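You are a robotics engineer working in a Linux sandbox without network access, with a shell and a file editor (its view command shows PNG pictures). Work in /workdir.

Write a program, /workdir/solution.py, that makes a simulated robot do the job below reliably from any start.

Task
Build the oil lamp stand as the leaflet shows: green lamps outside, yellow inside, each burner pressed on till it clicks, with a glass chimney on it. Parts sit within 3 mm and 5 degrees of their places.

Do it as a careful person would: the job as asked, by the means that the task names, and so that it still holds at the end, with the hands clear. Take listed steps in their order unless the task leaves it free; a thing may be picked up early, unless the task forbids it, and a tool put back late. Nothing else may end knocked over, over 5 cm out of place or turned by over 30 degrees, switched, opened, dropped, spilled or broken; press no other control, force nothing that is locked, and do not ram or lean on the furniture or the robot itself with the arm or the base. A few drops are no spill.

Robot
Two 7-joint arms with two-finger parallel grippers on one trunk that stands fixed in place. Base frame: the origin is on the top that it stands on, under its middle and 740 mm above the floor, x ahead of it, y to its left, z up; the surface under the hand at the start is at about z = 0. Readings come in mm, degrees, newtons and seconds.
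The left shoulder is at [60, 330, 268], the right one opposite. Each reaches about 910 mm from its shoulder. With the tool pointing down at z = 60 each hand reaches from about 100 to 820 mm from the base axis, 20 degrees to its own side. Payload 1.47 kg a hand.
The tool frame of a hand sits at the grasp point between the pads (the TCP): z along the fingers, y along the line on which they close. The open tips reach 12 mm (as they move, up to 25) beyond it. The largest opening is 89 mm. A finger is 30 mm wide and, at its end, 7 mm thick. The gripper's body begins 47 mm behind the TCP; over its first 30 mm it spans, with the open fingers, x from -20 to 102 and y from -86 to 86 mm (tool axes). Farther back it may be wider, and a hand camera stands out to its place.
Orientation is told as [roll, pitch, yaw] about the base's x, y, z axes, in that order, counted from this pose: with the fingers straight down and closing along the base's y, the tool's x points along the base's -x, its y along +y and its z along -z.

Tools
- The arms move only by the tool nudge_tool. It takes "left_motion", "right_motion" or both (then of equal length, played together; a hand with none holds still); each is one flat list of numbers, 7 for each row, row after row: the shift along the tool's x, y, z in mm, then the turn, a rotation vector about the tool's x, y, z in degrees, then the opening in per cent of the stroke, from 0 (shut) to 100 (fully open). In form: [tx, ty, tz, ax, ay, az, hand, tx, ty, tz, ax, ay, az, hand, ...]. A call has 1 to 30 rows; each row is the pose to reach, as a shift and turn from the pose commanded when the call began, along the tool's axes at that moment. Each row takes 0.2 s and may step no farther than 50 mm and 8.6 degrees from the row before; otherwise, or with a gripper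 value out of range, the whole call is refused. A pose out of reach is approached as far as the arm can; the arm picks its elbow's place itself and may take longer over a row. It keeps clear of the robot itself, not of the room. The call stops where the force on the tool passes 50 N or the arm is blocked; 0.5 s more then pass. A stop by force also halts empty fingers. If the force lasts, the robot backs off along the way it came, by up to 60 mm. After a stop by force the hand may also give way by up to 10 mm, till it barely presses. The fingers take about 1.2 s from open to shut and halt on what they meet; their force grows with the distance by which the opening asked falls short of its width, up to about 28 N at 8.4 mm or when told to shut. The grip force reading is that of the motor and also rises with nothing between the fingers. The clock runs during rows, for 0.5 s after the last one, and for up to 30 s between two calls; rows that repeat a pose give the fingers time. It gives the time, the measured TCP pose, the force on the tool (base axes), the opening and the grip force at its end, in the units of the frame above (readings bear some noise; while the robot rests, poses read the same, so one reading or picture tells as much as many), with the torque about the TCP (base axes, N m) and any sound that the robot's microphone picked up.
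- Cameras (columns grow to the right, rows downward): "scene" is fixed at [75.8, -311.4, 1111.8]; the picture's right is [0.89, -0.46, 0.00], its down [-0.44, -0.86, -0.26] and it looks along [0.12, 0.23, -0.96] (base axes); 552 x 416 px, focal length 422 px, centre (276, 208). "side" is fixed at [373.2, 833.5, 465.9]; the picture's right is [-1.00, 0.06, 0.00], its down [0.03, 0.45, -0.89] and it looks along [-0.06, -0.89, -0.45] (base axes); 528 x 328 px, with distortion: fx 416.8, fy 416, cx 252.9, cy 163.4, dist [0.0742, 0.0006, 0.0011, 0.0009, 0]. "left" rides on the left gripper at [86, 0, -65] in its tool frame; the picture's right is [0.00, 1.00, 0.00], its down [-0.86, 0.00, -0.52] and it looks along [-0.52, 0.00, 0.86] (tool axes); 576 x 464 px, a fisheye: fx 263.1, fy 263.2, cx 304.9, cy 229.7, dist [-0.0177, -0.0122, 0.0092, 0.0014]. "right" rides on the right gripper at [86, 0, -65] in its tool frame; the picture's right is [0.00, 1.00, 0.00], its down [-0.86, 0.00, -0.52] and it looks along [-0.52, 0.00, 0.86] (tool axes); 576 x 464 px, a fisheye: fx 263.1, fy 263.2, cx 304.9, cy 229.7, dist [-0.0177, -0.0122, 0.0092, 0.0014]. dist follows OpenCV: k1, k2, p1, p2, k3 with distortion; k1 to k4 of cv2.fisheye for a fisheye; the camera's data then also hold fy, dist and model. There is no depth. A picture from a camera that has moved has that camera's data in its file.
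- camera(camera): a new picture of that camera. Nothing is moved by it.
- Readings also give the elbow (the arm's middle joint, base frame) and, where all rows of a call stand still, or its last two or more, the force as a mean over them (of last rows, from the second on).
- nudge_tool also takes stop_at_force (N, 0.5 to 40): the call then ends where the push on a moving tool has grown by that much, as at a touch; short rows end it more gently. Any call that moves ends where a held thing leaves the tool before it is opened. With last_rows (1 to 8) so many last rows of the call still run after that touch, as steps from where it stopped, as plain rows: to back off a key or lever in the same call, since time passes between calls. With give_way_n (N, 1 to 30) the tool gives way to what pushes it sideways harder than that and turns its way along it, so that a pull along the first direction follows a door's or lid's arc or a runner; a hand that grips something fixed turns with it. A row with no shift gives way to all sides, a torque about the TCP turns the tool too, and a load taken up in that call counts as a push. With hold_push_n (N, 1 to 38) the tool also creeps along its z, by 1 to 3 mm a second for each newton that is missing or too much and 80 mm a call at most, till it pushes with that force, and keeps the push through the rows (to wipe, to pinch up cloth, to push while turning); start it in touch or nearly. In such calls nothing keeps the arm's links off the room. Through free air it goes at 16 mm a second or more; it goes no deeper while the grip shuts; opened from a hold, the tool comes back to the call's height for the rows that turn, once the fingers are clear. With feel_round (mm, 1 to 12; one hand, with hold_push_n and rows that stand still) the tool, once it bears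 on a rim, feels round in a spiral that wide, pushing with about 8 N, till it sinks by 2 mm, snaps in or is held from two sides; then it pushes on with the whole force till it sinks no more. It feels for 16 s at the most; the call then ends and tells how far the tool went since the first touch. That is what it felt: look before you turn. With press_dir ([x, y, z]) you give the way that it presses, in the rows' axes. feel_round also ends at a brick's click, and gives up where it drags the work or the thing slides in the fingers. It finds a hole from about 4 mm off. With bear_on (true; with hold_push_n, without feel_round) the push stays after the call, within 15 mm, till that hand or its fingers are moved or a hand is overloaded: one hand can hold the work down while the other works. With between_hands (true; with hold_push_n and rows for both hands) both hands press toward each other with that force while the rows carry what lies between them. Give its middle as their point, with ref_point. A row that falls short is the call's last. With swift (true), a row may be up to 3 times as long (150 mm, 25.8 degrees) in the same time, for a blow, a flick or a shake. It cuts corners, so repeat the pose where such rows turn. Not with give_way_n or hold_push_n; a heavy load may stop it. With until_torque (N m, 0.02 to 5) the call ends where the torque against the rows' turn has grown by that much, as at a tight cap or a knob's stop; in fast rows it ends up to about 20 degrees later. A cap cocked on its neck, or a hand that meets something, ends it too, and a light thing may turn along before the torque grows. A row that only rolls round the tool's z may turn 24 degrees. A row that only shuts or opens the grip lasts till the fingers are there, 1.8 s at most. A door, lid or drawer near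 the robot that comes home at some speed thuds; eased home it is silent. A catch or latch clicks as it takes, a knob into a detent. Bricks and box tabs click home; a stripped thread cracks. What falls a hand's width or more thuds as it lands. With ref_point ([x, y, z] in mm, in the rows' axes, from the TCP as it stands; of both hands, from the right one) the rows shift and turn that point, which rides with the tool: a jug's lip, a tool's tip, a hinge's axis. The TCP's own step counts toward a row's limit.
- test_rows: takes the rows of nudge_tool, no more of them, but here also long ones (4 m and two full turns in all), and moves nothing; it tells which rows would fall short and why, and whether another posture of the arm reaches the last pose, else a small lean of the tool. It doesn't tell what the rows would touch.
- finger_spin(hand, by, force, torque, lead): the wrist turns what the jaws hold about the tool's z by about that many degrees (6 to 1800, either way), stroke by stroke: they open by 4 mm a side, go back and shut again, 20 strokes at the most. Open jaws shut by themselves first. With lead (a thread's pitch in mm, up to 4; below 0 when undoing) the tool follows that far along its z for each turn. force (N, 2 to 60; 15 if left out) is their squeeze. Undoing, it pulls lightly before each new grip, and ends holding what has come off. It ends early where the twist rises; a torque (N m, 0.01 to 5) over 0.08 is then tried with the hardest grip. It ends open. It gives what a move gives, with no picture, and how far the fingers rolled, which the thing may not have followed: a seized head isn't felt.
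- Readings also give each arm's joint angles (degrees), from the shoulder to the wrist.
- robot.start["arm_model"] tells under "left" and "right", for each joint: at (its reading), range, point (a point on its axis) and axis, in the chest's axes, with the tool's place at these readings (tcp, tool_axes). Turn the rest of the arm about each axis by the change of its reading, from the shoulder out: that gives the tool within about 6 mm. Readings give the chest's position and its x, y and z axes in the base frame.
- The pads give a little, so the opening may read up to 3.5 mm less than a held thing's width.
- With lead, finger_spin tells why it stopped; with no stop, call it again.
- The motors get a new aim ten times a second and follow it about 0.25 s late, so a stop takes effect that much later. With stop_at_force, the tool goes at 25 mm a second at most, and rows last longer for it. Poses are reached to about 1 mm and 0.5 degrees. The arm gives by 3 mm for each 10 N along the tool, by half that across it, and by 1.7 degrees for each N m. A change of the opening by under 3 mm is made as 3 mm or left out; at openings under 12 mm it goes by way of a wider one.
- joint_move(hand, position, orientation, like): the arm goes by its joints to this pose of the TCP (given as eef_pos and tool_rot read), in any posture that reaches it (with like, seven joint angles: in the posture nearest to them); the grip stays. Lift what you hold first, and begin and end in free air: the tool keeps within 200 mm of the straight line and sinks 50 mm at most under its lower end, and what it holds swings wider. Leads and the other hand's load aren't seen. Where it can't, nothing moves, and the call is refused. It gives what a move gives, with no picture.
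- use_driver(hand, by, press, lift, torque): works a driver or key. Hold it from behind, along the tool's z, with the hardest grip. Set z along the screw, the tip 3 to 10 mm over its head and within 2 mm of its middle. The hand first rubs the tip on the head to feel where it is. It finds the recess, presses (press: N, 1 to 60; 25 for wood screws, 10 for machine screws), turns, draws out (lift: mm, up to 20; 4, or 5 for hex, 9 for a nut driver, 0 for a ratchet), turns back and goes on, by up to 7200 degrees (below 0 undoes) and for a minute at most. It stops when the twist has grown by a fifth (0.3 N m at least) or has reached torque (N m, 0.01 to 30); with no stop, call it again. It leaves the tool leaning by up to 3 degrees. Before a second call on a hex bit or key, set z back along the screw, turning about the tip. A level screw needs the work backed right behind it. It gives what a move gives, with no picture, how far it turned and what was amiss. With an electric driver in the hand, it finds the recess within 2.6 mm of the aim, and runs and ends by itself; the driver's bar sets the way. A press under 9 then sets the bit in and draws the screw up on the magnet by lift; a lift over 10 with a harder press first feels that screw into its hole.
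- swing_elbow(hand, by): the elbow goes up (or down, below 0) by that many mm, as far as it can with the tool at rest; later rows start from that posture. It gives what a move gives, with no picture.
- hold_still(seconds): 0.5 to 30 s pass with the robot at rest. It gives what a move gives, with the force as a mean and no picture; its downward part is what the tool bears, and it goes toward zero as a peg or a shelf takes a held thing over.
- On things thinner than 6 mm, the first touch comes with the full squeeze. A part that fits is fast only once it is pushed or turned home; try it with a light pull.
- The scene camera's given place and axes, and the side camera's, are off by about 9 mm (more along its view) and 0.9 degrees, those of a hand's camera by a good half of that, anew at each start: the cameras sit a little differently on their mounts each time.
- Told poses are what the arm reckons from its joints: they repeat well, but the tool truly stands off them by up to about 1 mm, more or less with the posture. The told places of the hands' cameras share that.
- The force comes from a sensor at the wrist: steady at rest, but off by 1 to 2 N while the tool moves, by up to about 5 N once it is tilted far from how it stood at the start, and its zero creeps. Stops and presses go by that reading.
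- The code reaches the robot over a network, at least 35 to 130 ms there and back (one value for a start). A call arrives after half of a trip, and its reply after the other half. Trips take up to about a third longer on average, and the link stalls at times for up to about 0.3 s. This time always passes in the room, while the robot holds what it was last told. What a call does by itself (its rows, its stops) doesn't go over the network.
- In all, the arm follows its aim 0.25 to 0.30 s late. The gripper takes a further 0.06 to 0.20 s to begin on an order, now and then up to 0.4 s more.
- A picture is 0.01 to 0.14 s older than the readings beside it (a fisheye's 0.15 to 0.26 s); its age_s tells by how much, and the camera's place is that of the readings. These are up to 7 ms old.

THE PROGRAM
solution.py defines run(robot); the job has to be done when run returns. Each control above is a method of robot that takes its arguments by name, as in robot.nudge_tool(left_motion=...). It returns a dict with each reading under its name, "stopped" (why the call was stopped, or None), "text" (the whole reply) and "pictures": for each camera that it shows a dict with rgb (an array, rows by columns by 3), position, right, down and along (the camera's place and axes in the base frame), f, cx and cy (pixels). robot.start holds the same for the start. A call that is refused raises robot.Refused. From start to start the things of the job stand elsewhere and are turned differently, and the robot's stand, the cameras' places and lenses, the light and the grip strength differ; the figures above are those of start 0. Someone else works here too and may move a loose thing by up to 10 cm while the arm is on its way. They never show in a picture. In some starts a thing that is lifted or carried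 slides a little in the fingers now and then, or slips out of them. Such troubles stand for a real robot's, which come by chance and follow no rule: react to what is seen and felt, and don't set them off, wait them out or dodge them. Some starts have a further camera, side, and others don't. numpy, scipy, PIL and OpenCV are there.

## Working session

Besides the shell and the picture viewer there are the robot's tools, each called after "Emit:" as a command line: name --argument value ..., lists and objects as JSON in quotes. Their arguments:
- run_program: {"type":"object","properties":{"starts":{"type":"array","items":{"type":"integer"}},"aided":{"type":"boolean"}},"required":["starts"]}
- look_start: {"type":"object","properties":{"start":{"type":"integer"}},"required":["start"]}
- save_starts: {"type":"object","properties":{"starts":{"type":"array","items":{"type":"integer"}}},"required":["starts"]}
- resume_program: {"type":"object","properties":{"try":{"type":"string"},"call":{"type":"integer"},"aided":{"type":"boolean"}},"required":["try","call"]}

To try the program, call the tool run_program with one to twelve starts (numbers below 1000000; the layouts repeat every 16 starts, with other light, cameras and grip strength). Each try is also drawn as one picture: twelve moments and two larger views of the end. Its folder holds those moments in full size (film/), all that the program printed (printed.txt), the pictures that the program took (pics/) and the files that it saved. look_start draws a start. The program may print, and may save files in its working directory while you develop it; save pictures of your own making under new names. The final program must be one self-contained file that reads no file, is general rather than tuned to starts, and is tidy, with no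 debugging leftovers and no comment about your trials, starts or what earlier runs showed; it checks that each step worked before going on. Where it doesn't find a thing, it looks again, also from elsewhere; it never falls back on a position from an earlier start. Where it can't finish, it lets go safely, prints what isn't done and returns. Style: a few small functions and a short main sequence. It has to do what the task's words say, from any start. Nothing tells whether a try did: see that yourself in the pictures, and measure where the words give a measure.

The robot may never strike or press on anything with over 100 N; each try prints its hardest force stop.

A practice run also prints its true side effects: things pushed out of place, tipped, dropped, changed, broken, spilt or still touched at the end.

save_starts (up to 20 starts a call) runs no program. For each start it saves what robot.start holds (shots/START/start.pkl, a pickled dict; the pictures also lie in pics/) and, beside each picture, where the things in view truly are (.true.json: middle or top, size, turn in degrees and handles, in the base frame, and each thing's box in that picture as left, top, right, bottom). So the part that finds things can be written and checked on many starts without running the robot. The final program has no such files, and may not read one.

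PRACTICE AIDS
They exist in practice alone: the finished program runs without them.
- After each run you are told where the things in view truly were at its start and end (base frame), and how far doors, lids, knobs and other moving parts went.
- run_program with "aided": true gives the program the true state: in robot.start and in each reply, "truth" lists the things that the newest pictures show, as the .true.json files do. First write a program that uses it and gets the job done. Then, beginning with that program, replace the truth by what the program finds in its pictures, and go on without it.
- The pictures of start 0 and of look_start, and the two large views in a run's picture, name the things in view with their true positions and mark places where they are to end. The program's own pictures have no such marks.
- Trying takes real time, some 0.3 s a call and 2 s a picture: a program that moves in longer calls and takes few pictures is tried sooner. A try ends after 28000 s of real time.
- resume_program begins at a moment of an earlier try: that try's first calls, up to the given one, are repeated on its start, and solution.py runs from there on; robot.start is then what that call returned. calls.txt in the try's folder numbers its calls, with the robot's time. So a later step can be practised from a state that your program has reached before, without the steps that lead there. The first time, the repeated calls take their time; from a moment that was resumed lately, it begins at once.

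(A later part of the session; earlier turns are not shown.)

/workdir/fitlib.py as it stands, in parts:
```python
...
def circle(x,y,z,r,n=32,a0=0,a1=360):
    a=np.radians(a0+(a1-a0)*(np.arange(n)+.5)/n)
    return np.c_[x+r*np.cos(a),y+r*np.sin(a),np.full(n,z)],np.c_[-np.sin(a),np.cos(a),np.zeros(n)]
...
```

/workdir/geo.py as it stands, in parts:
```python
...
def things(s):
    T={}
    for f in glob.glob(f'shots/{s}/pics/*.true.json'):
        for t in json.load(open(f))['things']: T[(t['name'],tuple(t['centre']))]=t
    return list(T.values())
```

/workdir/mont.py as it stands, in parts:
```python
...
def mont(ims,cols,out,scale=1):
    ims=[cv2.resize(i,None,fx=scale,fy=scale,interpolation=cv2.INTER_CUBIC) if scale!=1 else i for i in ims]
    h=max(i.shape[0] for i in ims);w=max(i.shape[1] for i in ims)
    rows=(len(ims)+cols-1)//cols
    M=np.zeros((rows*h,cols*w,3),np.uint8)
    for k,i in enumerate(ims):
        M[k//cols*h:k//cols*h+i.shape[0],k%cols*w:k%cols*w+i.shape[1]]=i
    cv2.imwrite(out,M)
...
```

```bash
cd /workdir && ls -la . src runs v | head -120 && cat src/a_head.py src/b_view.py
```

```text
.:
total 116
drwxr-xr-x  8 agent agent  4096 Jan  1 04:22 .
drwxr-xr-x 22 root  root   4096 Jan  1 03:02 ..
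-rw-r--r--  1 agent agent  4092 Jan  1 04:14 base.py
-rw-r--r--  1 agent agent  1338 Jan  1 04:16 cal1.py
-rw-r--r--  1 agent agent  1654 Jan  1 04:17 cal2.py
-rw-r--r--  1 agent agent  1623 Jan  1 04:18 cal3.py
-rw-r--r--  1 agent agent   878 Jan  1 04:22 dbg_log.py
-rw-r--r--  1 agent agent   960 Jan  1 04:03 ex1.py
-rw-r--r--  1 agent agent  1009 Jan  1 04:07 ex2.py
-rw-r--r--  1 agent agent   831 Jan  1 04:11 ex3.py
-rw-r--r--  1 agent agent  1002 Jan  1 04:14 ex4.py
-rw-r--r--  1 agent agent   521 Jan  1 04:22 ex5.py
-rw-r--r--  1 agent agent  3308 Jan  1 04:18 fitlib.py
-rw-r--r--  1 agent agent  1267 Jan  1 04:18 g1.py
-rw-r--r--  1 agent agent  1134 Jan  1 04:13 geo.py
-rw-r--r--  1 agent agent  1521 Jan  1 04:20 lf.py
-rw-r--r--  1 agent agent   176 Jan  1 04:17 m5.npy
-rw-r--r--  1 agent agent   558 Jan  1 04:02 mont.py
drwxr-xr-x  2 agent agent  4096 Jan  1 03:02 pics
drwxr-xr-x  8 agent agent  4096 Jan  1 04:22 runs
drwxr-xr-x 18 agent agent  4096 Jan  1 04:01 shots
-rw-r--r--  1 agent agent 15775 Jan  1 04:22 solution.py
drwxr-xr-x  2 agent agent  4096 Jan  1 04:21 src
drwxr-xr-x  3 agent agent  4096 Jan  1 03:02 start0
-rw-r--r--  1 agent agent   526 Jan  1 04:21 t_leaf.py
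drwxr-xr-x  2 agent agent  4096 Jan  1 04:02 v

runs:
total 32
drwxr-xr-x 8 agent agent 4096 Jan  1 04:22 .
drwxr-xr-x 8 agent agent 4096 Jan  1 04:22 ..
drwxr-xr-x 4 agent agent 4096 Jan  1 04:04 002_start1
drwxr-xr-x 4 agent agent 4096 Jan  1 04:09 003_start1
drwxr-xr-x 4 agent agent 4096 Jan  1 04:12 004_start4
drwxr-xr-x 4 agent agent 4096 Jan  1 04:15 005_start4
drwxr-xr-x 4 agent agent 4096 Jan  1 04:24 006_start0
drwxr-xr-x 4 agent agent 4096 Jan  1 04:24 006_start4

src:
total 32
drwxr-xr-x 2 agent agent 4096 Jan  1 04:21 .
drwxr-xr-x 8 agent agent 4096 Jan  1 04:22 ..
-rw-r--r-- 1 agent agent 1728 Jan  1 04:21 a_head.py
-rw-r--r-- 1 agent agent 2163 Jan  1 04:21 b_view.py
-rw-r--r-- 1 agent agent 4865 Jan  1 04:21 c_hand.py
-rw-r--r-- 1 agent agent 5620 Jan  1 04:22 d_room.py

v:
total 5528
drwxr-xr-x 2 agent agent    4096 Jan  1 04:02 .
drwxr-xr-x 8 agent agent    4096 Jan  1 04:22 ..
-rw-r--r-- 1 agent agent  454775 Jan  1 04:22 a.png
-rw-r--r-- 1 agent agent 1638198 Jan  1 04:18 b.png
-rw-r--r-- 1 agent agent 3552996 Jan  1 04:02 c.png
"""Builds the oil lamp stand: two posts, the rail, four tanks, four burners, four chimneys.

Lengths are mm, angles degrees, forces newtons; a pose is a 4 x 4 matrix in the base frame.
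"""
import itertools
from collections import namedtuple

import cv2
import numpy as np
from scipy import ndimage
from scipy.optimize import least_squares
from scipy.spatial.transform import Rotation


class Trouble(Exception):
    """A step did not go as planned."""


# ---------------------------------------------------------------- geometry

def pose(x=0, y=0, z=0, roll=0, pitch=0, yaw=0):
    m = np.eye(4)
    m[:3, :3] = Rotation.from_euler("xyz", [roll, pitch, yaw], degrees=True).as_matrix()
    m[:3, 3] = x, y, z
    return m


DOWN = pose(pitch=180)
inv = np.linalg.inv


def moved(m, points):
    return np.asarray(points, float) @ m[:3, :3].T + m[:3, 3]


def heading(m):
    return np.degrees(np.arctan2(-m[0, 1], m[1, 1]))


def wrap(angle, period=360):
    return (angle + period / 2) % period - period / 2


def apart(a, b):
    """Horizontal distance between two poses."""
    return np.hypot(*(a[:2, 3] - b[:2, 3]))


def difference(a, b):
    """Shift and turn from pose a to pose b, along the axes of a."""
    d = inv(a) @ b
    return np.r_[d[:3, 3], Rotation.from_matrix(d[:3, :3]).as_rotvec(degrees=True)]


def displaced(m, change):
    """The opposite of difference()."""
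    d = np.eye(4)
    d[:3, :3] = Rotation.from_rotvec(change[3:], degrees=True).as_matrix()
    d[:3, 3] = change[:3]
    return m @ d


def block(xs, ys, zs, step=12):
    """Points that fill a box."""
    axes = [np.linspace(a, b, int(abs(b - a) / step) + 2) for a, b in (xs, ys, zs)]
    return np.array(list(itertools.product(*axes)))


# ---------------------------------------------------------------- pictures

class View:
    """A picture with its camera; a hand's camera rides on that hand's calibrated mount."""

    def __init__(self, picture, hand=None):
        self.picture, self.hand = picture, hand
        self.rgb = picture["rgb"].astype(np.float32)
        self.told = np.eye(4)
        self.told[:3] = np.array([picture[k] for k in ("right", "down", "along", "position")]).T
        self.usable = np.zeros(self.rgb.shape[:2], np.float32)
        self.usable[3:-3, 3:-3] = 1
        if hand:
            self.tool = self.told @ inv(CAMERA)
            self.tool[:3, 3] = hand.pose[:3, 3]
            self.told = self.tool @ CAMERA
            rows, columns = np.indices(self.usable.shape)
            self.usable *= np.hypot(columns - picture["cx"], rows - picture["cy"]) < 1.05 * picture["f"]
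            self.hide(hand_blocks(hand.width))

    def hide(self, blocks):
        covered = np.zeros(self.usable.shape, np.uint8)
        for points in blocks:
            uv = self.project(moved(self.tool, points))
            cv2.fillConvexPoly(covered, cv2.convexHull(uv.astype(np.int32)), 1)
        margin = 9 if self.hand.mount.any() else 41
        self.usable = self.usable * (cv2.dilate(covered, np.ones((margin, margin))) == 0)

    def camera(self, mount=None):
        if self.hand is None:
            return self.told
        return displaced(self.told, self.hand.mount if mount is None else mount)

    def project(self, points, mount=None):
        p = self.picture
        x, y, z = np.moveaxis(moved(inv(self.camera(mount)), points), -1, 0)
        if p.get("model") == "fisheye":
            off = np.hypot(x, y) + 1e-9
            angle = np.arctan2(off, z)
            scale = angle * np.polyval([*p["dist"][::-1], 1], np.minimum(angle, 1.3) ** 2) / off
        else:
            scale = 1 / np.maximum(z, 1)
        return np.stack([p["cx"] + p["f"] * scale * x, p["cy"] + p.get("fy", p["f"]) * scale * y], -1)


def sample(image, uv, how=cv2.INTER_LINEAR):
    uv = np.clip(uv, -9, 9999).astype(np.float32)
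    return cv2.remap(image, uv[..., 0], uv[..., 1], how)
```

```bash
cd /workdir && cat src/c_hand.py src/d_room.py ex5.py dbg_log.py
```

```text
# ---------------------------------------------------------------- the hands

STROKE = 88.8
CAMERA = pose(86.3, 0, -64.7) @ pose(pitch=-31.1) @ pose(yaw=90)


def tip_reach(width):
    """How far the finger tips stand out beyond the TCP; they advance as they shut."""
    return np.sqrt(2989 - (width / 2 - 9.4) ** 2) - 30


def hand_blocks(width):
    """Fingers, knuckles, links and body as point clouds in the tool frame."""
    tip, half = tip_reach(width), width / 2
    finger = [(15, 7, 0, 15), (15, 13, 15, 38), (19, 20, 38, 52), (12, 33, 52, 62), (12, 45, 62, 78)]
    blocks = [block((-x, x), (s * half, s * (half + y)), (tip - a, tip - b))
              for x, y, a, b in finger for s in (1, -1)]
    return blocks + [block((-22, 22), (y, y + 26), (-47, -100), 25) for y in range(-52, 52, 26)]


def hand_points(width):
    camera = block((70, 110), (-16, 16), (-56, -95), 20)
    wrist = block((-42, 42), (-55, 55), (-90, -260), 60)
    return np.concatenate(hand_blocks(width) + [camera, wrist])


class Hand:
    """One arm. Long moves are planned in polar poses about its shoulder: radius,
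    azimuth (outward is positive), height, wrist turn and lean about the closing line."""

    def __init__(self, robot, name):
        self.robot, self.name = robot, name
        self.side = 1 if name == "left" else -1
        self.shoulder = np.array(robot.start["arm_model"][name]["point"][0][:2])
        self.mount = np.zeros(6)
        self.opening = STROKE
        self.load = np.empty((0, 3))
        self.read(robot.start)
        self.aim = self.pose

    def read(self, reply):
        def value(key):
            return np.array(reply[f"{self.name}_{key}"], float)
        self.pose = pose(*value("eef_pos"), *value("tool_rot")) @ DOWN
        self.force, self.width, self.joints = value("force"), float(value("width")), value("joint angles")
        self.text = reply["text"]

    def rows(self, poses):
        opening = 100 * min(self.opening / STROKE, 1)
        return {f"{self.name}_motion": [float(v) for p in poses for v in (*difference(self.aim, p), opening)]}

    def play(self, poses, **options):
        """Runs through the poses; tells whether the call was stopped."""
        for first in range(0, len(poses), 30):
            part = poses[first:first + 30]
            reply = self.robot.nudge_tool(**self.rows(part), **options)
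            self.read(reply)
            if reply["stopped"] or "out of reach" in self.text or "hold_push_n" in options:
                self.aim = self.pose
                return bool(reply["stopped"]) or "out of reach" in self.text
            self.aim = displaced(part[-1], 0.5 * difference(part[-1], self.pose))
        return False

    def line(self, goal, step=30):
        change = difference(self.aim, goal)
        count = int(max(np.linalg.norm(change[:3]) / step, np.linalg.norm(change[3:]) / 7)) + 1
        return [displaced(self.aim, change * (k + 1) / count) for k in range(count)]

    def follow(self, poses):
        if self.play(poses + poses[-1:]):
            raise Trouble(f"the {self.name} hand was held up on its way")

    def glide(self, goal, step=30):
        self.follow(self.line(goal, step))

    def jaws(self, opening):
        self.opening = opening
        self.play([self.aim])

    def reaches(self, poses):
        picks = np.unique(np.linspace(0, len(poses) - 1, 30).round().astype(int))
        try:
            return "fall short" not in self.robot.test_rows(**self.rows([poses[k] for k in picks]))["text"]
        except self.robot.Refused:
            return False

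    def place_of(self, polar):
        radius, azimuth, z, turn, lean = polar
        a = np.radians(azimuth)
        x, y = self.shoulder + radius * np.array([np.cos(a), self.side * np.sin(a)])
        return pose(x, y, z, 0, lean, self.side * (azimuth + turn)) @ DOWN

    def polar_of(self, m, near=180):
        x, y = m[:2, 3] - self.shoulder
        azimuth = np.degrees(np.arctan2(self.side * y, x))
        turn = near + wrap(self.side * heading(m) - azimuth - near)
        lean = np.degrees(np.arctan2(m[2, 0], -m[2, 2]))
        return np.array([np.hypot(x, y), azimuth, m[2, 3], turn, lean])

    def polar(self):
        return self.polar_of(self.aim, near=self.joints[6] + 180)

    def arc(self, stops):
        """The poses of a way through polar poses."""
        poses = []
        for a, b in zip(stops, stops[1:]):
            d = np.subtract(b, a)
            length = np.linalg.norm([d[0], d[2], np.radians(d[1]) * max(a[0], b[0])])
            count = int(np.ceil(max(length / 40, np.hypot(d[1] + d[3], d[4]) / 7.5) - 0.05))
            poses += [self.place_of(a + d * (k + 1) / count) for k in range(count)]
        return poses or [self.place_of(stops[-1])]

    def look(self):
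        return View(self.robot.camera(camera=self.name)["pictures"][self.name], self)


# ---------------------------------------------------------------- the room

def table_grid(z, step):
    x, y = np.meshgrid(np.arange(-200, 1000, step), np.arange(-900, 900, step), indexing="ij")
    return np.stack([x, y, np.full(x.shape, z)], -1).astype(float)


def plan_view(views, measure, grid):
    """The least that any view shows of a measure at each grid point; NaN where none sees it."""
    least = np.full(grid.shape[:2], np.nan, np.float32)
    for view in views:
        uv = view.project(grid)
        least = np.fmin(least, np.where(sample(view.usable, uv) > 0.99, sample(measure(view), uv), np.nan))
    return least


def match(image, grid, pattern, angles):
    """Where and how turned pattern(x, y), a map of +1, 0 and -1, fits a plan view best."""
    step = grid[1, 0, 0] - grid[0, 0, 0]
    span = np.arange(-(420 // step), 420 // step + 1) * step
    x, y = np.meshgrid(span, span, indexing="ij")
    found = []
    for angle in angles:
        c, s = np.cos(np.radians(angle)), np.sin(np.radians(angle))
        kernel = pattern(c * x + s * y, c * y - s * x).astype(np.float32)
        kernel = kernel / np.where(kernel > 0, (kernel > 0).sum(), (kernel < 0).sum()).astype(np.float32)
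        score = cv2.filter2D(image, -1, kernel, borderType=cv2.BORDER_CONSTANT)
        at = np.unravel_index(score.argmax(), score.shape)
        found.append((score[at], pose(*grid[at][:2], yaw=angle)))
    return max(found, key=lambda f: f[0])


def find_leaflet(views):
    """The middle of the leaflet's lower edge, with x toward the wall behind it."""
    def brightness(view):
        grey = cv2.morphologyEx(view.rgb.mean(2), cv2.MORPH_CLOSE, np.ones((13, 13)))
        uv = view.project(grid[40:90, 60:165])
        return grey / np.percentile(sample(grey, uv)[sample(view.usable, uv) > 0.99], 40)

    def pattern(x, y):
        sheet = (0 < x) & (x < 50) & (abs(y) < 215)
        return 1 * sheet - ((-50 < x) & (x < 0) & (abs(y) < 400)) - ((0 < x) & (x < 90) & (abs(abs(y) - 325) < 90))

    grid = table_grid(0, 8)
    white = np.nan_to_num(np.clip(plan_view(views, brightness, grid) * 5 - 6.5, -0.5, 0.5))
    white = cv2.morphologyEx(white, cv2.MORPH_CLOSE, np.ones((7, 7)))
    return match(white, grid, pattern, range(-80, 81, 2))


Solid = namedtuple("Solid", "pose half_x half_y radius top")


class Room:
    """What is known of the table: the leaflet, the loose parts and the stand as built so far."""

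    def __init__(self, hands, leaflet):
        self.leaflet = leaflet
        self.fixed = [Solid(pose(*hand.shoulder), 0, 0, 50, 330) for hand in hands]
        self.fixed += [Solid(pose(), 0, 0, 45, 110), Solid(pose(-10), 75, 25, 0, 120), Solid(pose(-70), 40, 0, 25, 700)]
        self.loose, self.built, self.clutter = [], [], []

    def solids(self, but=()):
        return self.fixed + self.clutter

    def clearance(self, points, but=()):
        """The least distance from the points (last but one axis) to anything on the table or the wall."""
        u, v, z = np.moveaxis(moved(inv(self.leaflet), points), -1, 0)
        gap = np.minimum(200 - u, np.maximum.reduce([0.5 * z - 0.866 * u, abs(v) - 225, z - 275]))
        for solid in self.solids(but):
            x, y, _ = np.moveaxis(abs(moved(inv(solid.pose), points)), -1, 0)
            aside = np.hypot(np.maximum(x - solid.half_x, 0), np.maximum(y - solid.half_y, 0)) - solid.radius
            gap = np.minimum(gap, np.maximum(aside, z - solid.top))
        return gap.min(-1)


def room_for(hand, room, poses, but=()):
    points = np.concatenate([hand_points(hand.opening), hand.load])
    return room.clearance(np.array([moved(p, points) for p in poses]), but)


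def route(hand, room, start, goal, height):
    """A clear way between two polar poses that rises to the height, swings round and sinks; or None."""
    def raised(q):
        return np.array([q[0], q[1], max(q[2], height), q[3], q[4]])

    def cruising(q, widest):
        return np.array([np.clip(q[0], 240, widest), *raised(q)[1:4], 0])

    for widest in (620, 400, 240):
        stops = [raised(start), cruising(start, widest), cruising(goal, widest), raised(goal)]
        swing = hand.arc(stops)
        gaps = room_for(hand, room, swing)
        if gaps.min() >= min(20, gaps[0] - 1, gaps[-1] - 1):
            rise, sink = hand.arc([start, stops[0]]), hand.arc([stops[-1], goal])
            return rise + rise[-1:] + swing + swing[-1:] + sink
    return None


def travel(hand, room, goal, height):
    way = route(hand, room, hand.polar(), goal, height)
    if way is None:
        raise Trouble(f"no clear way for the {hand.name} hand")
    hand.follow(way)


def park(hand, room):
    spots = [np.array([230, azimuth, 320, 90, 0]) for azimuth in (60, 90, 30, 0, -30)]
    spot = max(spots, key=lambda q: min(room_for(hand, room, [hand.place_of(q)])[0], 50))
    if np.linalg.norm(hand.polar() - spot) > 15:
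        travel(hand, room, spot, 290)


def survey(hand, room):
    """Pictures of this hand's side of the table, from a wide and a narrow ring."""
    spots = [(330, -60, 290, 90, 0)] + [(520, azimuth, 290, 90, 0) for azimuth in (-45, -15, 15, 45, 75)]
    spots += [(340, azimuth, 290, 250, 0) for azimuth in (100, 70, 35, 0, -35, -65)]
    views = []
    for spot in map(np.array, spots):
        while spot[0] > 240 and room_for(hand, room, [hand.place_of(spot)])[0] < 30:
            spot[0] -= 40
        way = route(hand, room, hand.polar(), spot, 290)
        if way and room_for(hand, room, way[-1:])[0] >= 30 and hand.reaches(way):
            hand.follow(way)
            views.append(hand.look())
    return views


def run(robot):
    hands=[Hand(robot,n) for n in ('left','right')]
    views=[View(robot.start['pictures']['scene'])]+[View(robot.start['pictures'][h.name],h) for h in hands]
    score,leaflet=find_leaflet(views); print(score,leaflet[:2,3],heading(leaflet))
    room=Room(hands,leaflet)
    for h in hands: park(h,room); print(h.name,h.polar().round(),h.joints)
    robot.camera(camera='scene')
    for h in hands:
        v=survey(h,room); print(len(v),h.joints); park(h,room); print(h.name,h.polar().round(),h.joints)

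import pickle as _pickle, time as _time
class _Rec:
    def __init__(s, robot): s._r=robot; s.start=robot.start; s.Refused=robot.Refused; s.log=[('start',{},robot.start)]; s.n=0; s.last=dict(robot.start)
    def __getattr__(s, k):
        f=getattr(s._r,k)
        def g(**kw):
            rep=f(**kw); s.n+=1; s.log.append((k,kw,rep)); s.last.update(rep)
            if k=='test_rows':
                if 'fall short' in rep['text']: print('   [%d]'%s.n,rep['text'][:200])
            else:
                extra=[l for l in rep['text'].split('\n') if not l.startswith(('left_','right_','chest','clock','left j','right j','stops so far','taken'))]
                if extra: print('   [%d]'%s.n,k,extra)
            return rep
        return g
_run=run
def run(robot):
    global REC
    REC=r=_Rec(robot)
    try: _run(r)
    finally: _pickle.dump(r.log,open('log.pkl','wb'))
```

```bash
cd /workdir && cat fitlib.py geo.py mont.py cal3.py
```

```text
import numpy as np, cv2, pickle
from scipy.optimize import least_squares
from scipy.spatial.transform import Rotation as Rot
from geo import project
def corrected(c,m):
    A=np.array([c['right'],c['down'],c['along']]).T
    d=dict(c); d['position']=c['position']+A@m[:3]; A=A@Rot.from_rotvec(m[3:6],degrees=True).as_matrix()
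    d['right'],d['down'],d['along']=A.T; return d
def sample(img,uv):
    uv=uv.astype(np.float32); 
    return cv2.remap(img,uv[...,0],uv[...,1],cv2.INTER_CUBIC,borderMode=cv2.BORDER_REPLICATE)
def circle(x,y,z,r,n=32,a0=0,a1=360):
    a=np.radians(a0+(a1-a0)*(np.arange(n)+.5)/n)
    return np.c_[x+r*np.cos(a),y+r*np.sin(a),np.full(n,z)],np.c_[-np.sin(a),np.cos(a),np.zeros(n)]
def line(a,b,n):
    a=np.array(a,float);b=np.array(b,float);t=(np.arange(n)+.5)/n
    return a+t[:,None]*(b-a),np.tile((b-a)/np.linalg.norm(b-a),(n,1))
def cat(L): return tuple(np.concatenate(x) for x in zip(*L))
def edges(c,P,T,reach,chan=None):
    uv=project(c,P); t=project(c,P+0.1*T)-uv; t/=np.linalg.norm(t,axis=1,keepdims=True)+1e-9; n=np.c_[t[:,1],-t[:,0]]
    s=np.arange(-reach-1,reach+1.01,0.5)
    img=c['rgb'].astype(np.float32)
    prof=sum(sample(img,uv[:,None]+s[None,:,None]*n[:,None]+k*t[:,None]) for k in(-1,0,1))/3
    d=prof[:,2:]-prof[:,:-2]; g=np.linalg.norm(d,axis=2) if chan is None else d@np.array(chan,float)
    k=1+np.argmax(g[:,1:-1],1); i=np.arange(len(k)); a,b,e=g[i,k-1],g[i,k],g[i,k+1]
    off=s[k+1]+0.5*np.clip(0.5*(a-e)/np.minimum(a-2*b+e,-1e-6),-1,1)
    ok=(uv>4).all(1)&(uv[:,0]<571)&(uv[:,1]<459)&(b>=a)&(b>=e)&(np.hypot(*(uv-[c['cx'],c['cy']]).T)<275)
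    return uv+off[:,None]*n,n,b*ok
def draw(c,P,scale=3,pad=25,col=(0,0,255)):
    uv=project(c,P); lo=np.clip(uv.min(0)-pad,0,[575,463]).astype(int); hi=np.clip(uv.max(0)+pad,0,[575,463]).astype(int)
    im=cv2.resize(c['rgb'][lo[1]:hi[1],lo[0]:hi[0],::-1],None,fx=scale,fy=scale,interpolation=cv2.INTER_CUBIC)
    for p in (uv-lo+.5)*scale-.5: cv2.circle(im,tuple(np.round(p*16).astype(int)),12,col,-1,cv2.LINE_AA,4)
    return im
_a=np.radians(31.12)
MOUNT=np.array([[0,1,0],[-np.cos(_a),0,-np.sin(_a)],[-np.sin(_a),0,np.cos(_a)]]).T
def fix(l):
    h=l[1]; c=dict(l[2]); A=np.array([c['right'],c['down'],c['along']]).T
    c['position']=np.array(l[3][h+'_eef_pos'])+A@MOUNT.T@[86.3,0,-64.7]; return c
def lathe(prof,eye,rings=(),n=28):
    prof=np.array(prof,float); d=np.hypot(*eye[:2]); a0=np.arctan2(eye[1],eye[0]); L=[]; ids=[]
    for r,z in list(prof)+list(rings):
        if r>2: L.append(circle(0,0,z,r,max(8,int(r*n/20))))
    for (r1,z1),(r2,z2) in zip(prof,prof[1:]):
        if z2-z1>2:
            c=(r1+(r2-r1)/(z2-z1)*(eye[2]-z1))/d
            if abs(c)<1:
                for a in (a0+np.arccos(c),a0-np.arccos(c)):
                    L.append(line((r1*np.cos(a),r1*np.sin(a),z1),(r2*np.cos(a),r2*np.sin(a),z2),int((z2-z1)/3)+1))
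    P,T=cat(L)
    img=np.zeros((1000,400),np.uint8); cv2.fillPoly(img,[np.round((np.r_[[[-2,prof[0,1]]],prof,[[-2,prof[-1,1]]]]+[0,5])*10).astype(np.int32)],1); img=cv2.erode(img,np.ones((7,7)))
    ray=eye-P; ray/=np.linalg.norm(ray,axis=1,keepdims=True); Q=P[:,None]+np.arange(1,70)[:,None]*ray[:,None]
    hid=img[np.clip((Q[...,2]+5)*10,0,999).astype(int),np.clip(np.hypot(Q[...,0],Q[...,1])*10,0,399).astype(int)].any(1)
    return P[~hid],T[~hid]
import numpy as np, cv2, pickle, json, glob
def project(c,P):
    q=(np.asarray(P,float)-c['position'])@np.array([c['right'],c['down'],c['along']]).T
    r=np.hypot(q[...,0],q[...,1])+1e-9
    if c.get('model')=='fisheye':
        t=np.arctan2(r,q[...,2]); k=c['dist']; s=t*(1+k[0]*t**2+k[1]*t**4+k[2]*t**6+k[3]*t**8)/r
        s=np.where(t<1.2,s,1e3)
    else:
        s=1/np.maximum(q[...,2],1e-3)
        if c.get('dist') is not None: s=s*(1+c['dist'][0]*(r*s)**2)
    return np.stack([c['cx']+c['f']*s*q[...,0],c['cy']+c.get('fy',c['f'])*s*q[...,1]],-1)
def ground(c,z=0,res=4,x=(-300,1100),y=(-1000,1000)):
    X,Y=np.meshgrid(np.arange(x[1],x[0],-res),np.arange(y[1],y[0],-res),indexing='ij')
    uv=project(c,np.stack([X,Y,np.full(X.shape,z)],-1)).astype(np.float32)
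    return cv2.remap(c['rgb'],np.clip(uv[...,0],-9,9999),np.clip(uv[...,1],-9,9999),cv2.INTER_LINEAR)
def start(s): return pickle.load(open(f'shots/{s}/start.pkl','rb'))
def things(s):
    T={}
    for f in glob.glob(f'shots/{s}/pics/*.true.json'):
        for t in json.load(open(f))['things']: T[(t['name'],tuple(t['centre']))]=t
    return list(T.values())
import sys,cv2,numpy as np
def mont(ims,cols,out,scale=1):
    ims=[cv2.resize(i,None,fx=scale,fy=scale,interpolation=cv2.INTER_CUBIC) if scale!=1 else i for i in ims]
    h=max(i.shape[0] for i in ims);w=max(i.shape[1] for i in ims)
    rows=(len(ims)+cols-1)//cols
    M=np.zeros((rows*h,cols*w,3),np.uint8)
    for k,i in enumerate(ims):
        M[k//cols*h:k//cols*h+i.shape[0],k%cols*w:k%cols*w+i.shape[1]]=i
    cv2.imwrite(out,M)
if __name__=='__main__':
    mont([cv2.imread(f) for f in sys.argv[4:]],int(sys.argv[2]),sys.argv[1],float(sys.argv[3]))
from fitlib import *
from mont import mont
L=pickle.load(open('runs/005_start4/log.pkl','rb')); m=np.load('m5.npy')
PR={'post':([(17,0),(17,62),(7,62),(7,82),(4.3,87)],[]),
'tank':([(17,0),(18,1.5),(18,14),(24,14),(24,46),(20,50),(11.3,50),(11.3,56.5),(10,58)],[]),
'burner':([(16,0),(16,8),(21.6,8),(21.6,19),(18.3,19),(18.3,11),(4,11),(4,26),(2.8,26),(2.8,33)],[]),
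'chim':([(16,0),(16,10),(20.3,22),(20.3,31),(15.5,47),(15.5,56)],[(14,56)])}
ims=[]
for name,px,py in (('post',771,498),('tank',708,202),('chim',479,426),('burner',430,517)):
    V=[corrected(fix(l),m) for l in L if l[0]==name][:3]
    for c in V:
        x=np.array([px,py,0.])
        for reach in (4,2,2):
            P,T=lathe(PR[name][0],c['position']-x,PR[name][1]); e=edges(c,P+x,T,reach)
            r=least_squares(lambda d:((project(c,P+np.r_[d,0])-e[0])*e[1]).sum(1)[e[2]>3],x[:2],loss='cauchy',f_scale=.5); x[:2]=r.x
        print(name,x.round(2),np.median(abs(r.fun)).round(2))
        im=draw(c,P+x,scale=4,pad=8); ims.append(im)
mont([ims[i] for i in (0,3,6,9,1,4,7,10)],4,'v/a.png')
V=[corrected(fix(l),m) for l in L if l[0] in('peg','rail')]
def foot(p):
    x,y,a,h,hl,hw,u,r1,z1,r2=p
    P,T=cat([line((hl,-hw,h),(-hl,-hw,h),30),line((-hl,hw,h),(hl,hw,h),30),line((hl,hw,h),(hl,-hw,h),10),line((-hl,-hw,h),(-hl,hw,h),10),circle(u,0,59,r2,16),circle(-u,0,59,r2,16),circle(u,0,h,r1,16),circle(u,0,z1,r1,16)])
    M=Rot.from_euler('z',a,degrees=True).as_matrix()
    return P@M.T+[x,y,0],T@M.T
P=foot([426,74,68.7,24,205,50,172,10,54,7.5])[0]
mont([draw(c,P[np.linalg.norm(P[:,:2]-[488,235],axis=1)<90],4,10) for c in V[-3:]],3,'v/b.png')
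```

View /workdir/start0/pics/000_scene.png

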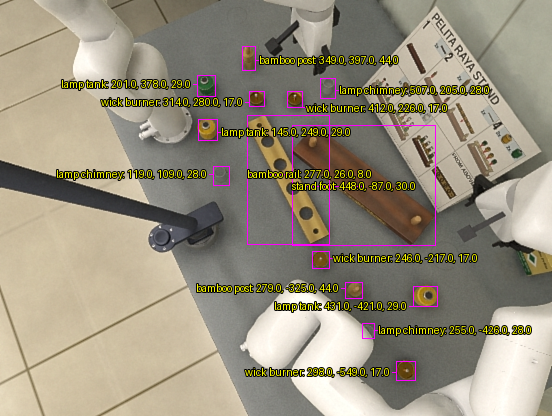

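```bash
cd /workdir && cat > t1.py <<'E'
import pickle,cv2,numpy as np
from mont import mont
L=pickle.load(open('runs/006_start0/log.pkl','rb'))
ims=[p['rgb'][...,::-1].copy() for l in L if l[0]=='camera' for p in l[2]['pictures'].values()]
print(len(ims))
mont(ims,5,'v/a.png',0.6)
for l in L[:8]: print(l[0],{k:(len(v) if hasattr(v,'__len__') else v) for k,v in l[1].items()},l[2]['text'][:900] if l[0]!='start' else '')
print(L[0][2]['arm_model'])
E
python3 t1.py
```

```text
21
start {} 
nudge_tool {'left_motion': 182} clock: 6.0
left_eef_pos: [174.8, 529.5, 319.9]
left_tool_rot: [-0.2, 0.2, 149.9]
left_force: [0.1, 0.1, -0.1]
left_mean force: [0.02, 0.02, 0.03]
left_ft_torque: [-0.02, 0.01, 0.0]
left_width: 88.7
left_grasp_force: 0.1
left_joint angles: [-24.1, -55.4, -21.0, 140.5, -17.0, 92.6, -67.4]
left_elbow: [-141.9, 260.1, 475.0]
right_eef_pos: [549.8, -330.4, 262.9]
right_tool_rot: [0.0, 0.0, -0.1]
right_force: [0.0, 0.1, 0.3]
right_mean force: [0.03, 0.03, 0.1]
right_ft_torque: [-0.01, 0.01, 0.0]
right_width: 88.7
right_grasp_force: 0.1
right_joint angles: [-68.0, 64.8, 108.7, 102.8, -60.8, 100.9, -138.0]
right_elbow: [203.1, -551.0, 408.1]
left joints allow a turn about the tool's z of: [190.0, -340.0]
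chest position: [0.1, -0.1, 268.0]
chest axes: [[1.0, 0.0, 0.0], [0.0, 1.0, 0.0], [0.0, 0.0, 1.0]]
nudge_tool {'right_motion': 182} clock: 11.8
left_eef_pos: [175.0, 529.4, 319.8]
left_tool_rot: [-0.2, 0.2, 149.9]
left_force: [0.2, 0.3, 0.0]
left_mean force: [0.1, 0.17, 0.08]
left_ft_torque: [-0.05, 0.03, -0.01]
left_width: 88.7
left_grasp_force: 0.1
left_joint angles: [-24.1, -55.4, -21.0, 140.5, -17.0, 92.6, -67.4]
left_elbow: [-141.9, 260.1, 475.0]
right_eef_pos: [174.8, -529.0, 320.0]
right_tool_rot: [0.1, 0.0, -150.0]
right_force: [-0.1, 0.1, -0.3]
right_mean force: [-0.04, 0.11, -0.17]
right_ft_torque: [-0.02, -0.02, -0.01]
right_width: 88.7
right_grasp_force: 0.0
right_joint angles: [-157.2, 78.5, 145.6, 136.3, -37.5, 114.4, -32.6]
right_elbow: [-185.0, -464.9, 368.8]
right joints allow a turn about the tool's z of: [220.0, -180.0]
chest position: [0.1, -0.1, 268.0]
chest axes: [[1.0, 0.0, 0.0], [0.0, 1.0, 0.0], [0.0, 0.0, 1.0]]
camera {'camera': 5} taken
test_rows {'left_motion': 161} every row is in reach
nudge_tool {'left_motion': 168} clock: 17.4
left_eef_pos: [225.0, 44.4, 290.4]
left_tool_rot: [0.1, -0.1, 30.0]
left_force: [0.1, 0.1, 0.2]
left_mean force: [-0.33, -0.12, 0.09]
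left_ft_torque: [-0.02, 0.02, -0.01]
left_width: 88.7
left_grasp_force: 0.1
left_joint angles: [38.4, -30.7, 17.2, 133.7, 8.9, 76.2, -98.7]
left_elbow: [-32.9, 383.9, 546.0]
right_eef_pos: [174.7, -529.1, 320.1]
right_tool_rot: [0.1, 0.0, -150.0]
right_force: [-0.1, 0.1, 0.0]
right_mean force: [-0.05, 0.01, -0.12]
right_ft_torque: [-0.01, -0.03, 0.0]
right_width: 88.7
right_grasp_force: 0.2
right_joint angles: [-157.2, 78.5, 145.6, 136.3, -37.5, 114.5, -32.6]
right_elbow: [-185.0, -464.9, 368.8]
left joints allow a turn about the tool's z of: [90.0, -310.0]
chest position: [0.1, -0.1, 268.0]
chest axes: [[1.0, 0.0, 0.0], [0.0, 1.0, 0.0], [0.0, 0.0, 1.0]]
camera {'camera': 4} taken
test_rows {'left_motion': 70} every row is in reach
{'left': {'at': [37.82, -17.78, -15.12, 128.62, -4.92, 68.61, -154.76], 'range': [[-175.0, 175.0], [-116.0, 118.0], [-175.0, 175.0], [-3.0, 181.0], [-175.0, 175.0], [-95.0, 178.0], [-175.0, 175.0]], 'point': [[60.0, 330.0, 0.0], [60.0, 330.0, 0.0], [-10.7, 384.9, 279.0], [35.8, 366.1, 294.5], [352.8, 224.4, 241.7], [352.8, 224.4, 241.7], [421.6, 192.1, 144.8]], 'axis': [[0.0, 0.0, -1.0], [0.6132, 0.7899, 0.0], [0.2412, -0.1873, -0.9522], [0.3957, 0.9149, -0.0797], [-0.8429, 0.3963, 0.364], [0.4256, 0.9049, 0.0002], [-0.0008, 0.0001, 1.0]], 'slides': [False, False, False, False, False, False, False], 'tcp': [421.8, 192.0, -5.0], 'tool_axes': [[-1.0, -0.0009, -0.0008], [-0.0009, 1.0, -0.0001], [0.0008, -0.0001, -1.0]]}, 'right': {'at': [-67.99, 64.84, 108.73, 102.8, -60.8, 100.9, -138.02], 'range': [[-175.0, 175.0], [-116.0, 118.0], [-175.0, 175.0], [-3.0, 181.0], [-175.0, 175.0], [-95.0, 178.0], [-175.0, 175.0]], 'point': [[60.0, -330.0, 0.0], [60.0, -330.0, 0.0], [159.4, -575.9, 124.6], [202.8, -550.6, 139.9], [493.0, -381.2, 241.8], [493.0, -381.2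, 241.8], [549.6, -330.4, 144.8]], 'axis': [[0.0, 0.0, 1.0], [0.9271, 0.3748, 0.0], [0.3393, -0.8391, 0.4252], [-0.4487, 0.2529, 0.8572], [0.7311, 0.6556, 0.1892], [-0.6676, 0.7445, 0.0], [0.0001, 0.0001, -1.0]], 'slides': [False, False, False, False, False, False, False], 'tcp': [549.6, -330.4, -5.0], 'tool_axes': [[-1.0, 0.0018, -0.0001], [0.0018, 1.0, 0.0001], [0.0001, 0.0001, -1.0]]}}
```

View /workdir/v/a.png

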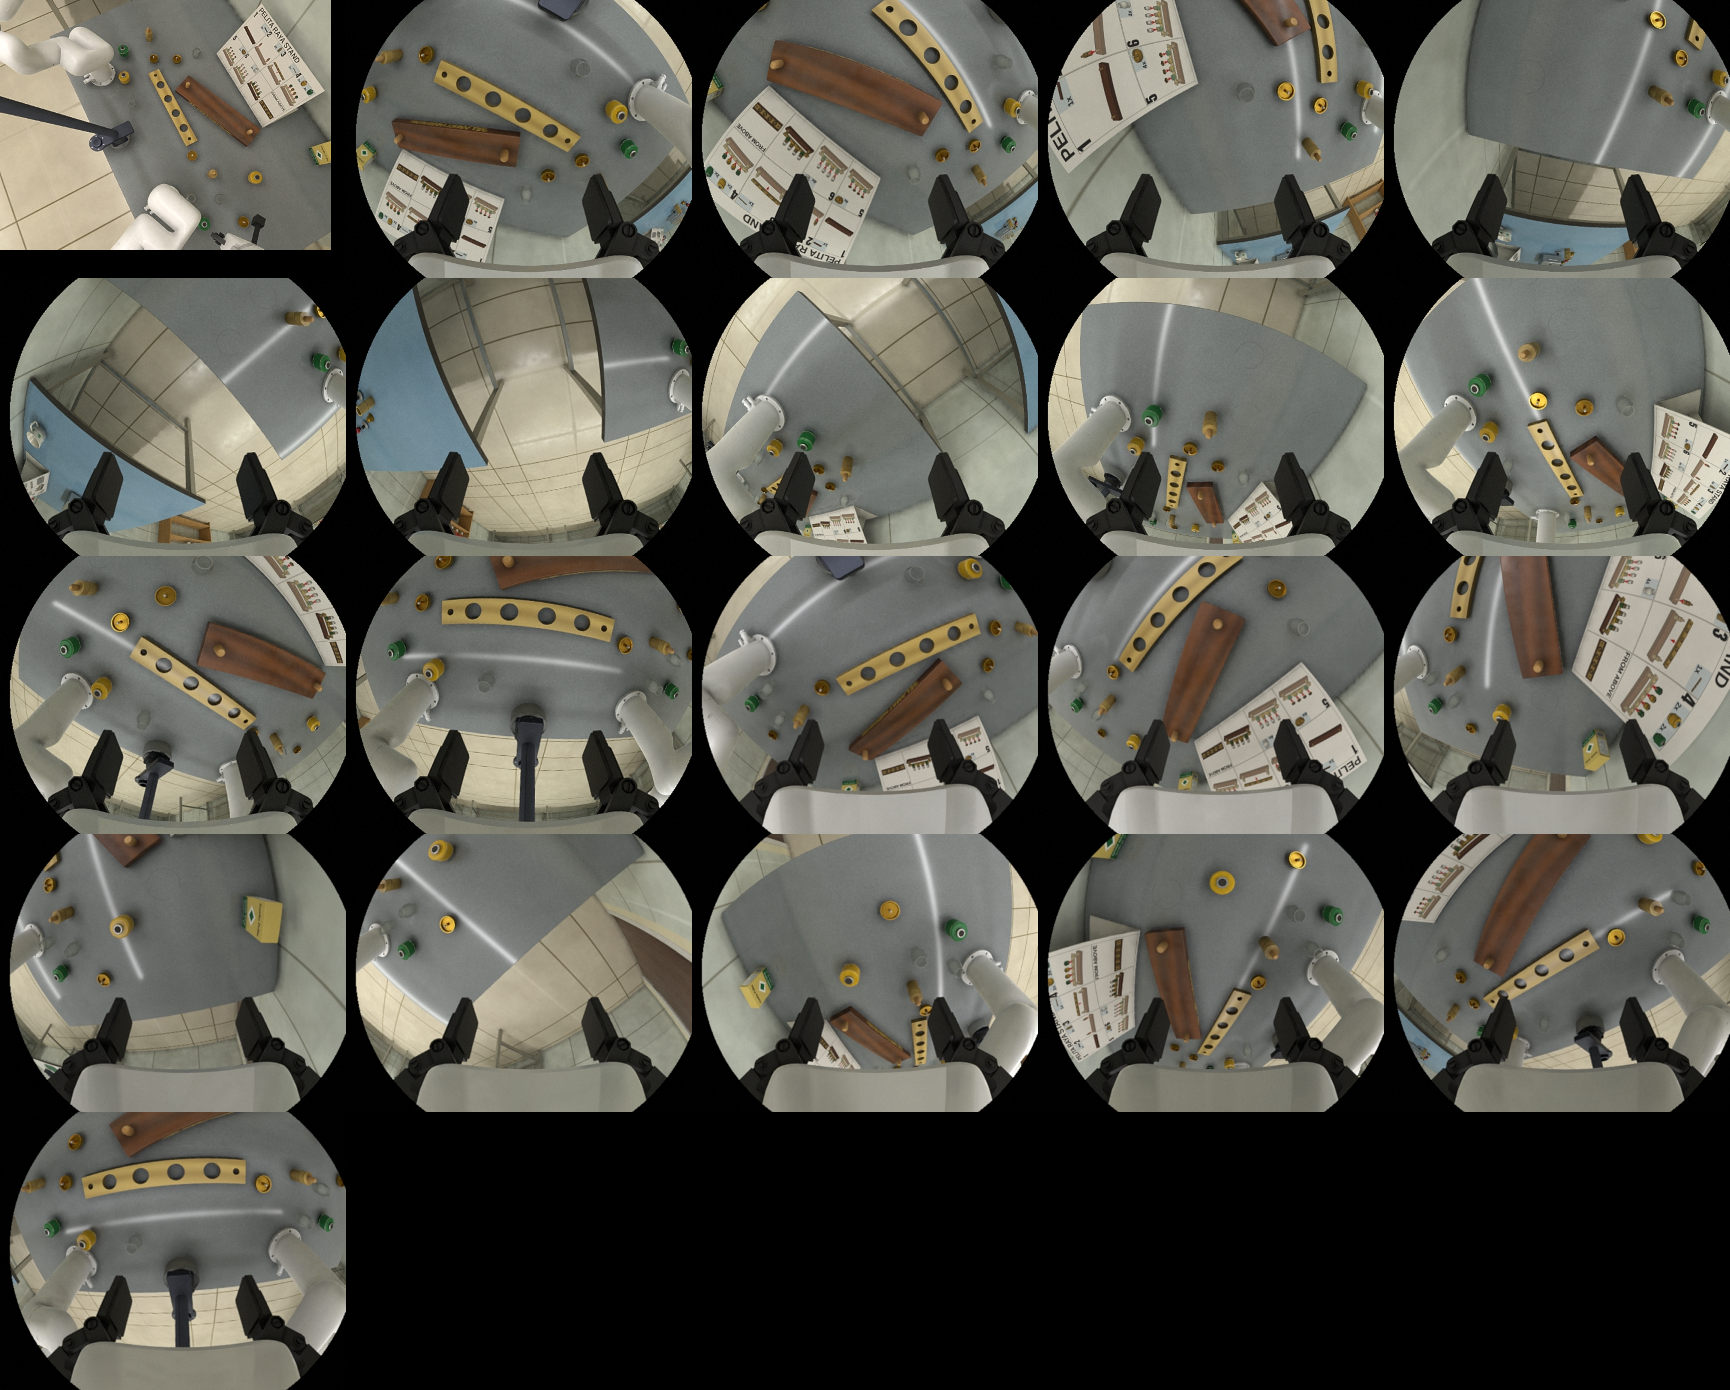

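```bash
cd /workdir && cat > t2.py <<'E'
import geo,numpy as np,json,glob
import cv2
print(json.load(open(glob.glob('shots/0/pics/*scene.true.json')[0]))['things'][0])
im=np.full((700,1000,3),255,np.uint8)
col={'bamboo post':(0,100,200),'lamp tank':(0,160,0),'wick burner':(0,0,255),'lamp chimney':(255,0,0),'bamboo rail':(0,200,200),'stand foot':(0,0,0)}
def px(x,y): return int(500-y*.6),int(560-x*.6)
for s in range(16):
    T=geo.things(s); print(s,len(T),end='; ')
    for t in T:
        x,y,z=t['centre']; c=col.get(t['name'],(200,200,200))
        cv2.circle(im,px(x,y),4,c,-1)
        if t['name'] in('bamboo rail','stand foot'):
            cv2.putText(im,str(s),px(x,y),0,.4,c)
for p in ((60,330),(60,-330),(0,0)): cv2.circle(im,px(*p),30,(0,0,0),2)
for p in ((60,330),(60,-330)):
    for r in (190,720): cv2.circle(im,px(*p),int(r*.6),(150,150,150),1)
cv2.imwrite('v/a.png',im)
E
python3 t2.py
```

```text
{'name': 'stand foot', 'centre': [448.0, -87.0, 30.0], 'size': [410.0, 100.0, 59.0], 'yaw': -68.0, 'tilt': 0, 'foot_top_z': [0.0, 59.0], 'box': [292, 125, 435, 245]}
0 16; 1 16; 2 16; 3 16; 4 16; 5 16; 6 16; 7 16; 8 16; 9 16; 10 16; 11 16; 12 16; 13 16; 14 16; 15 16; 
```

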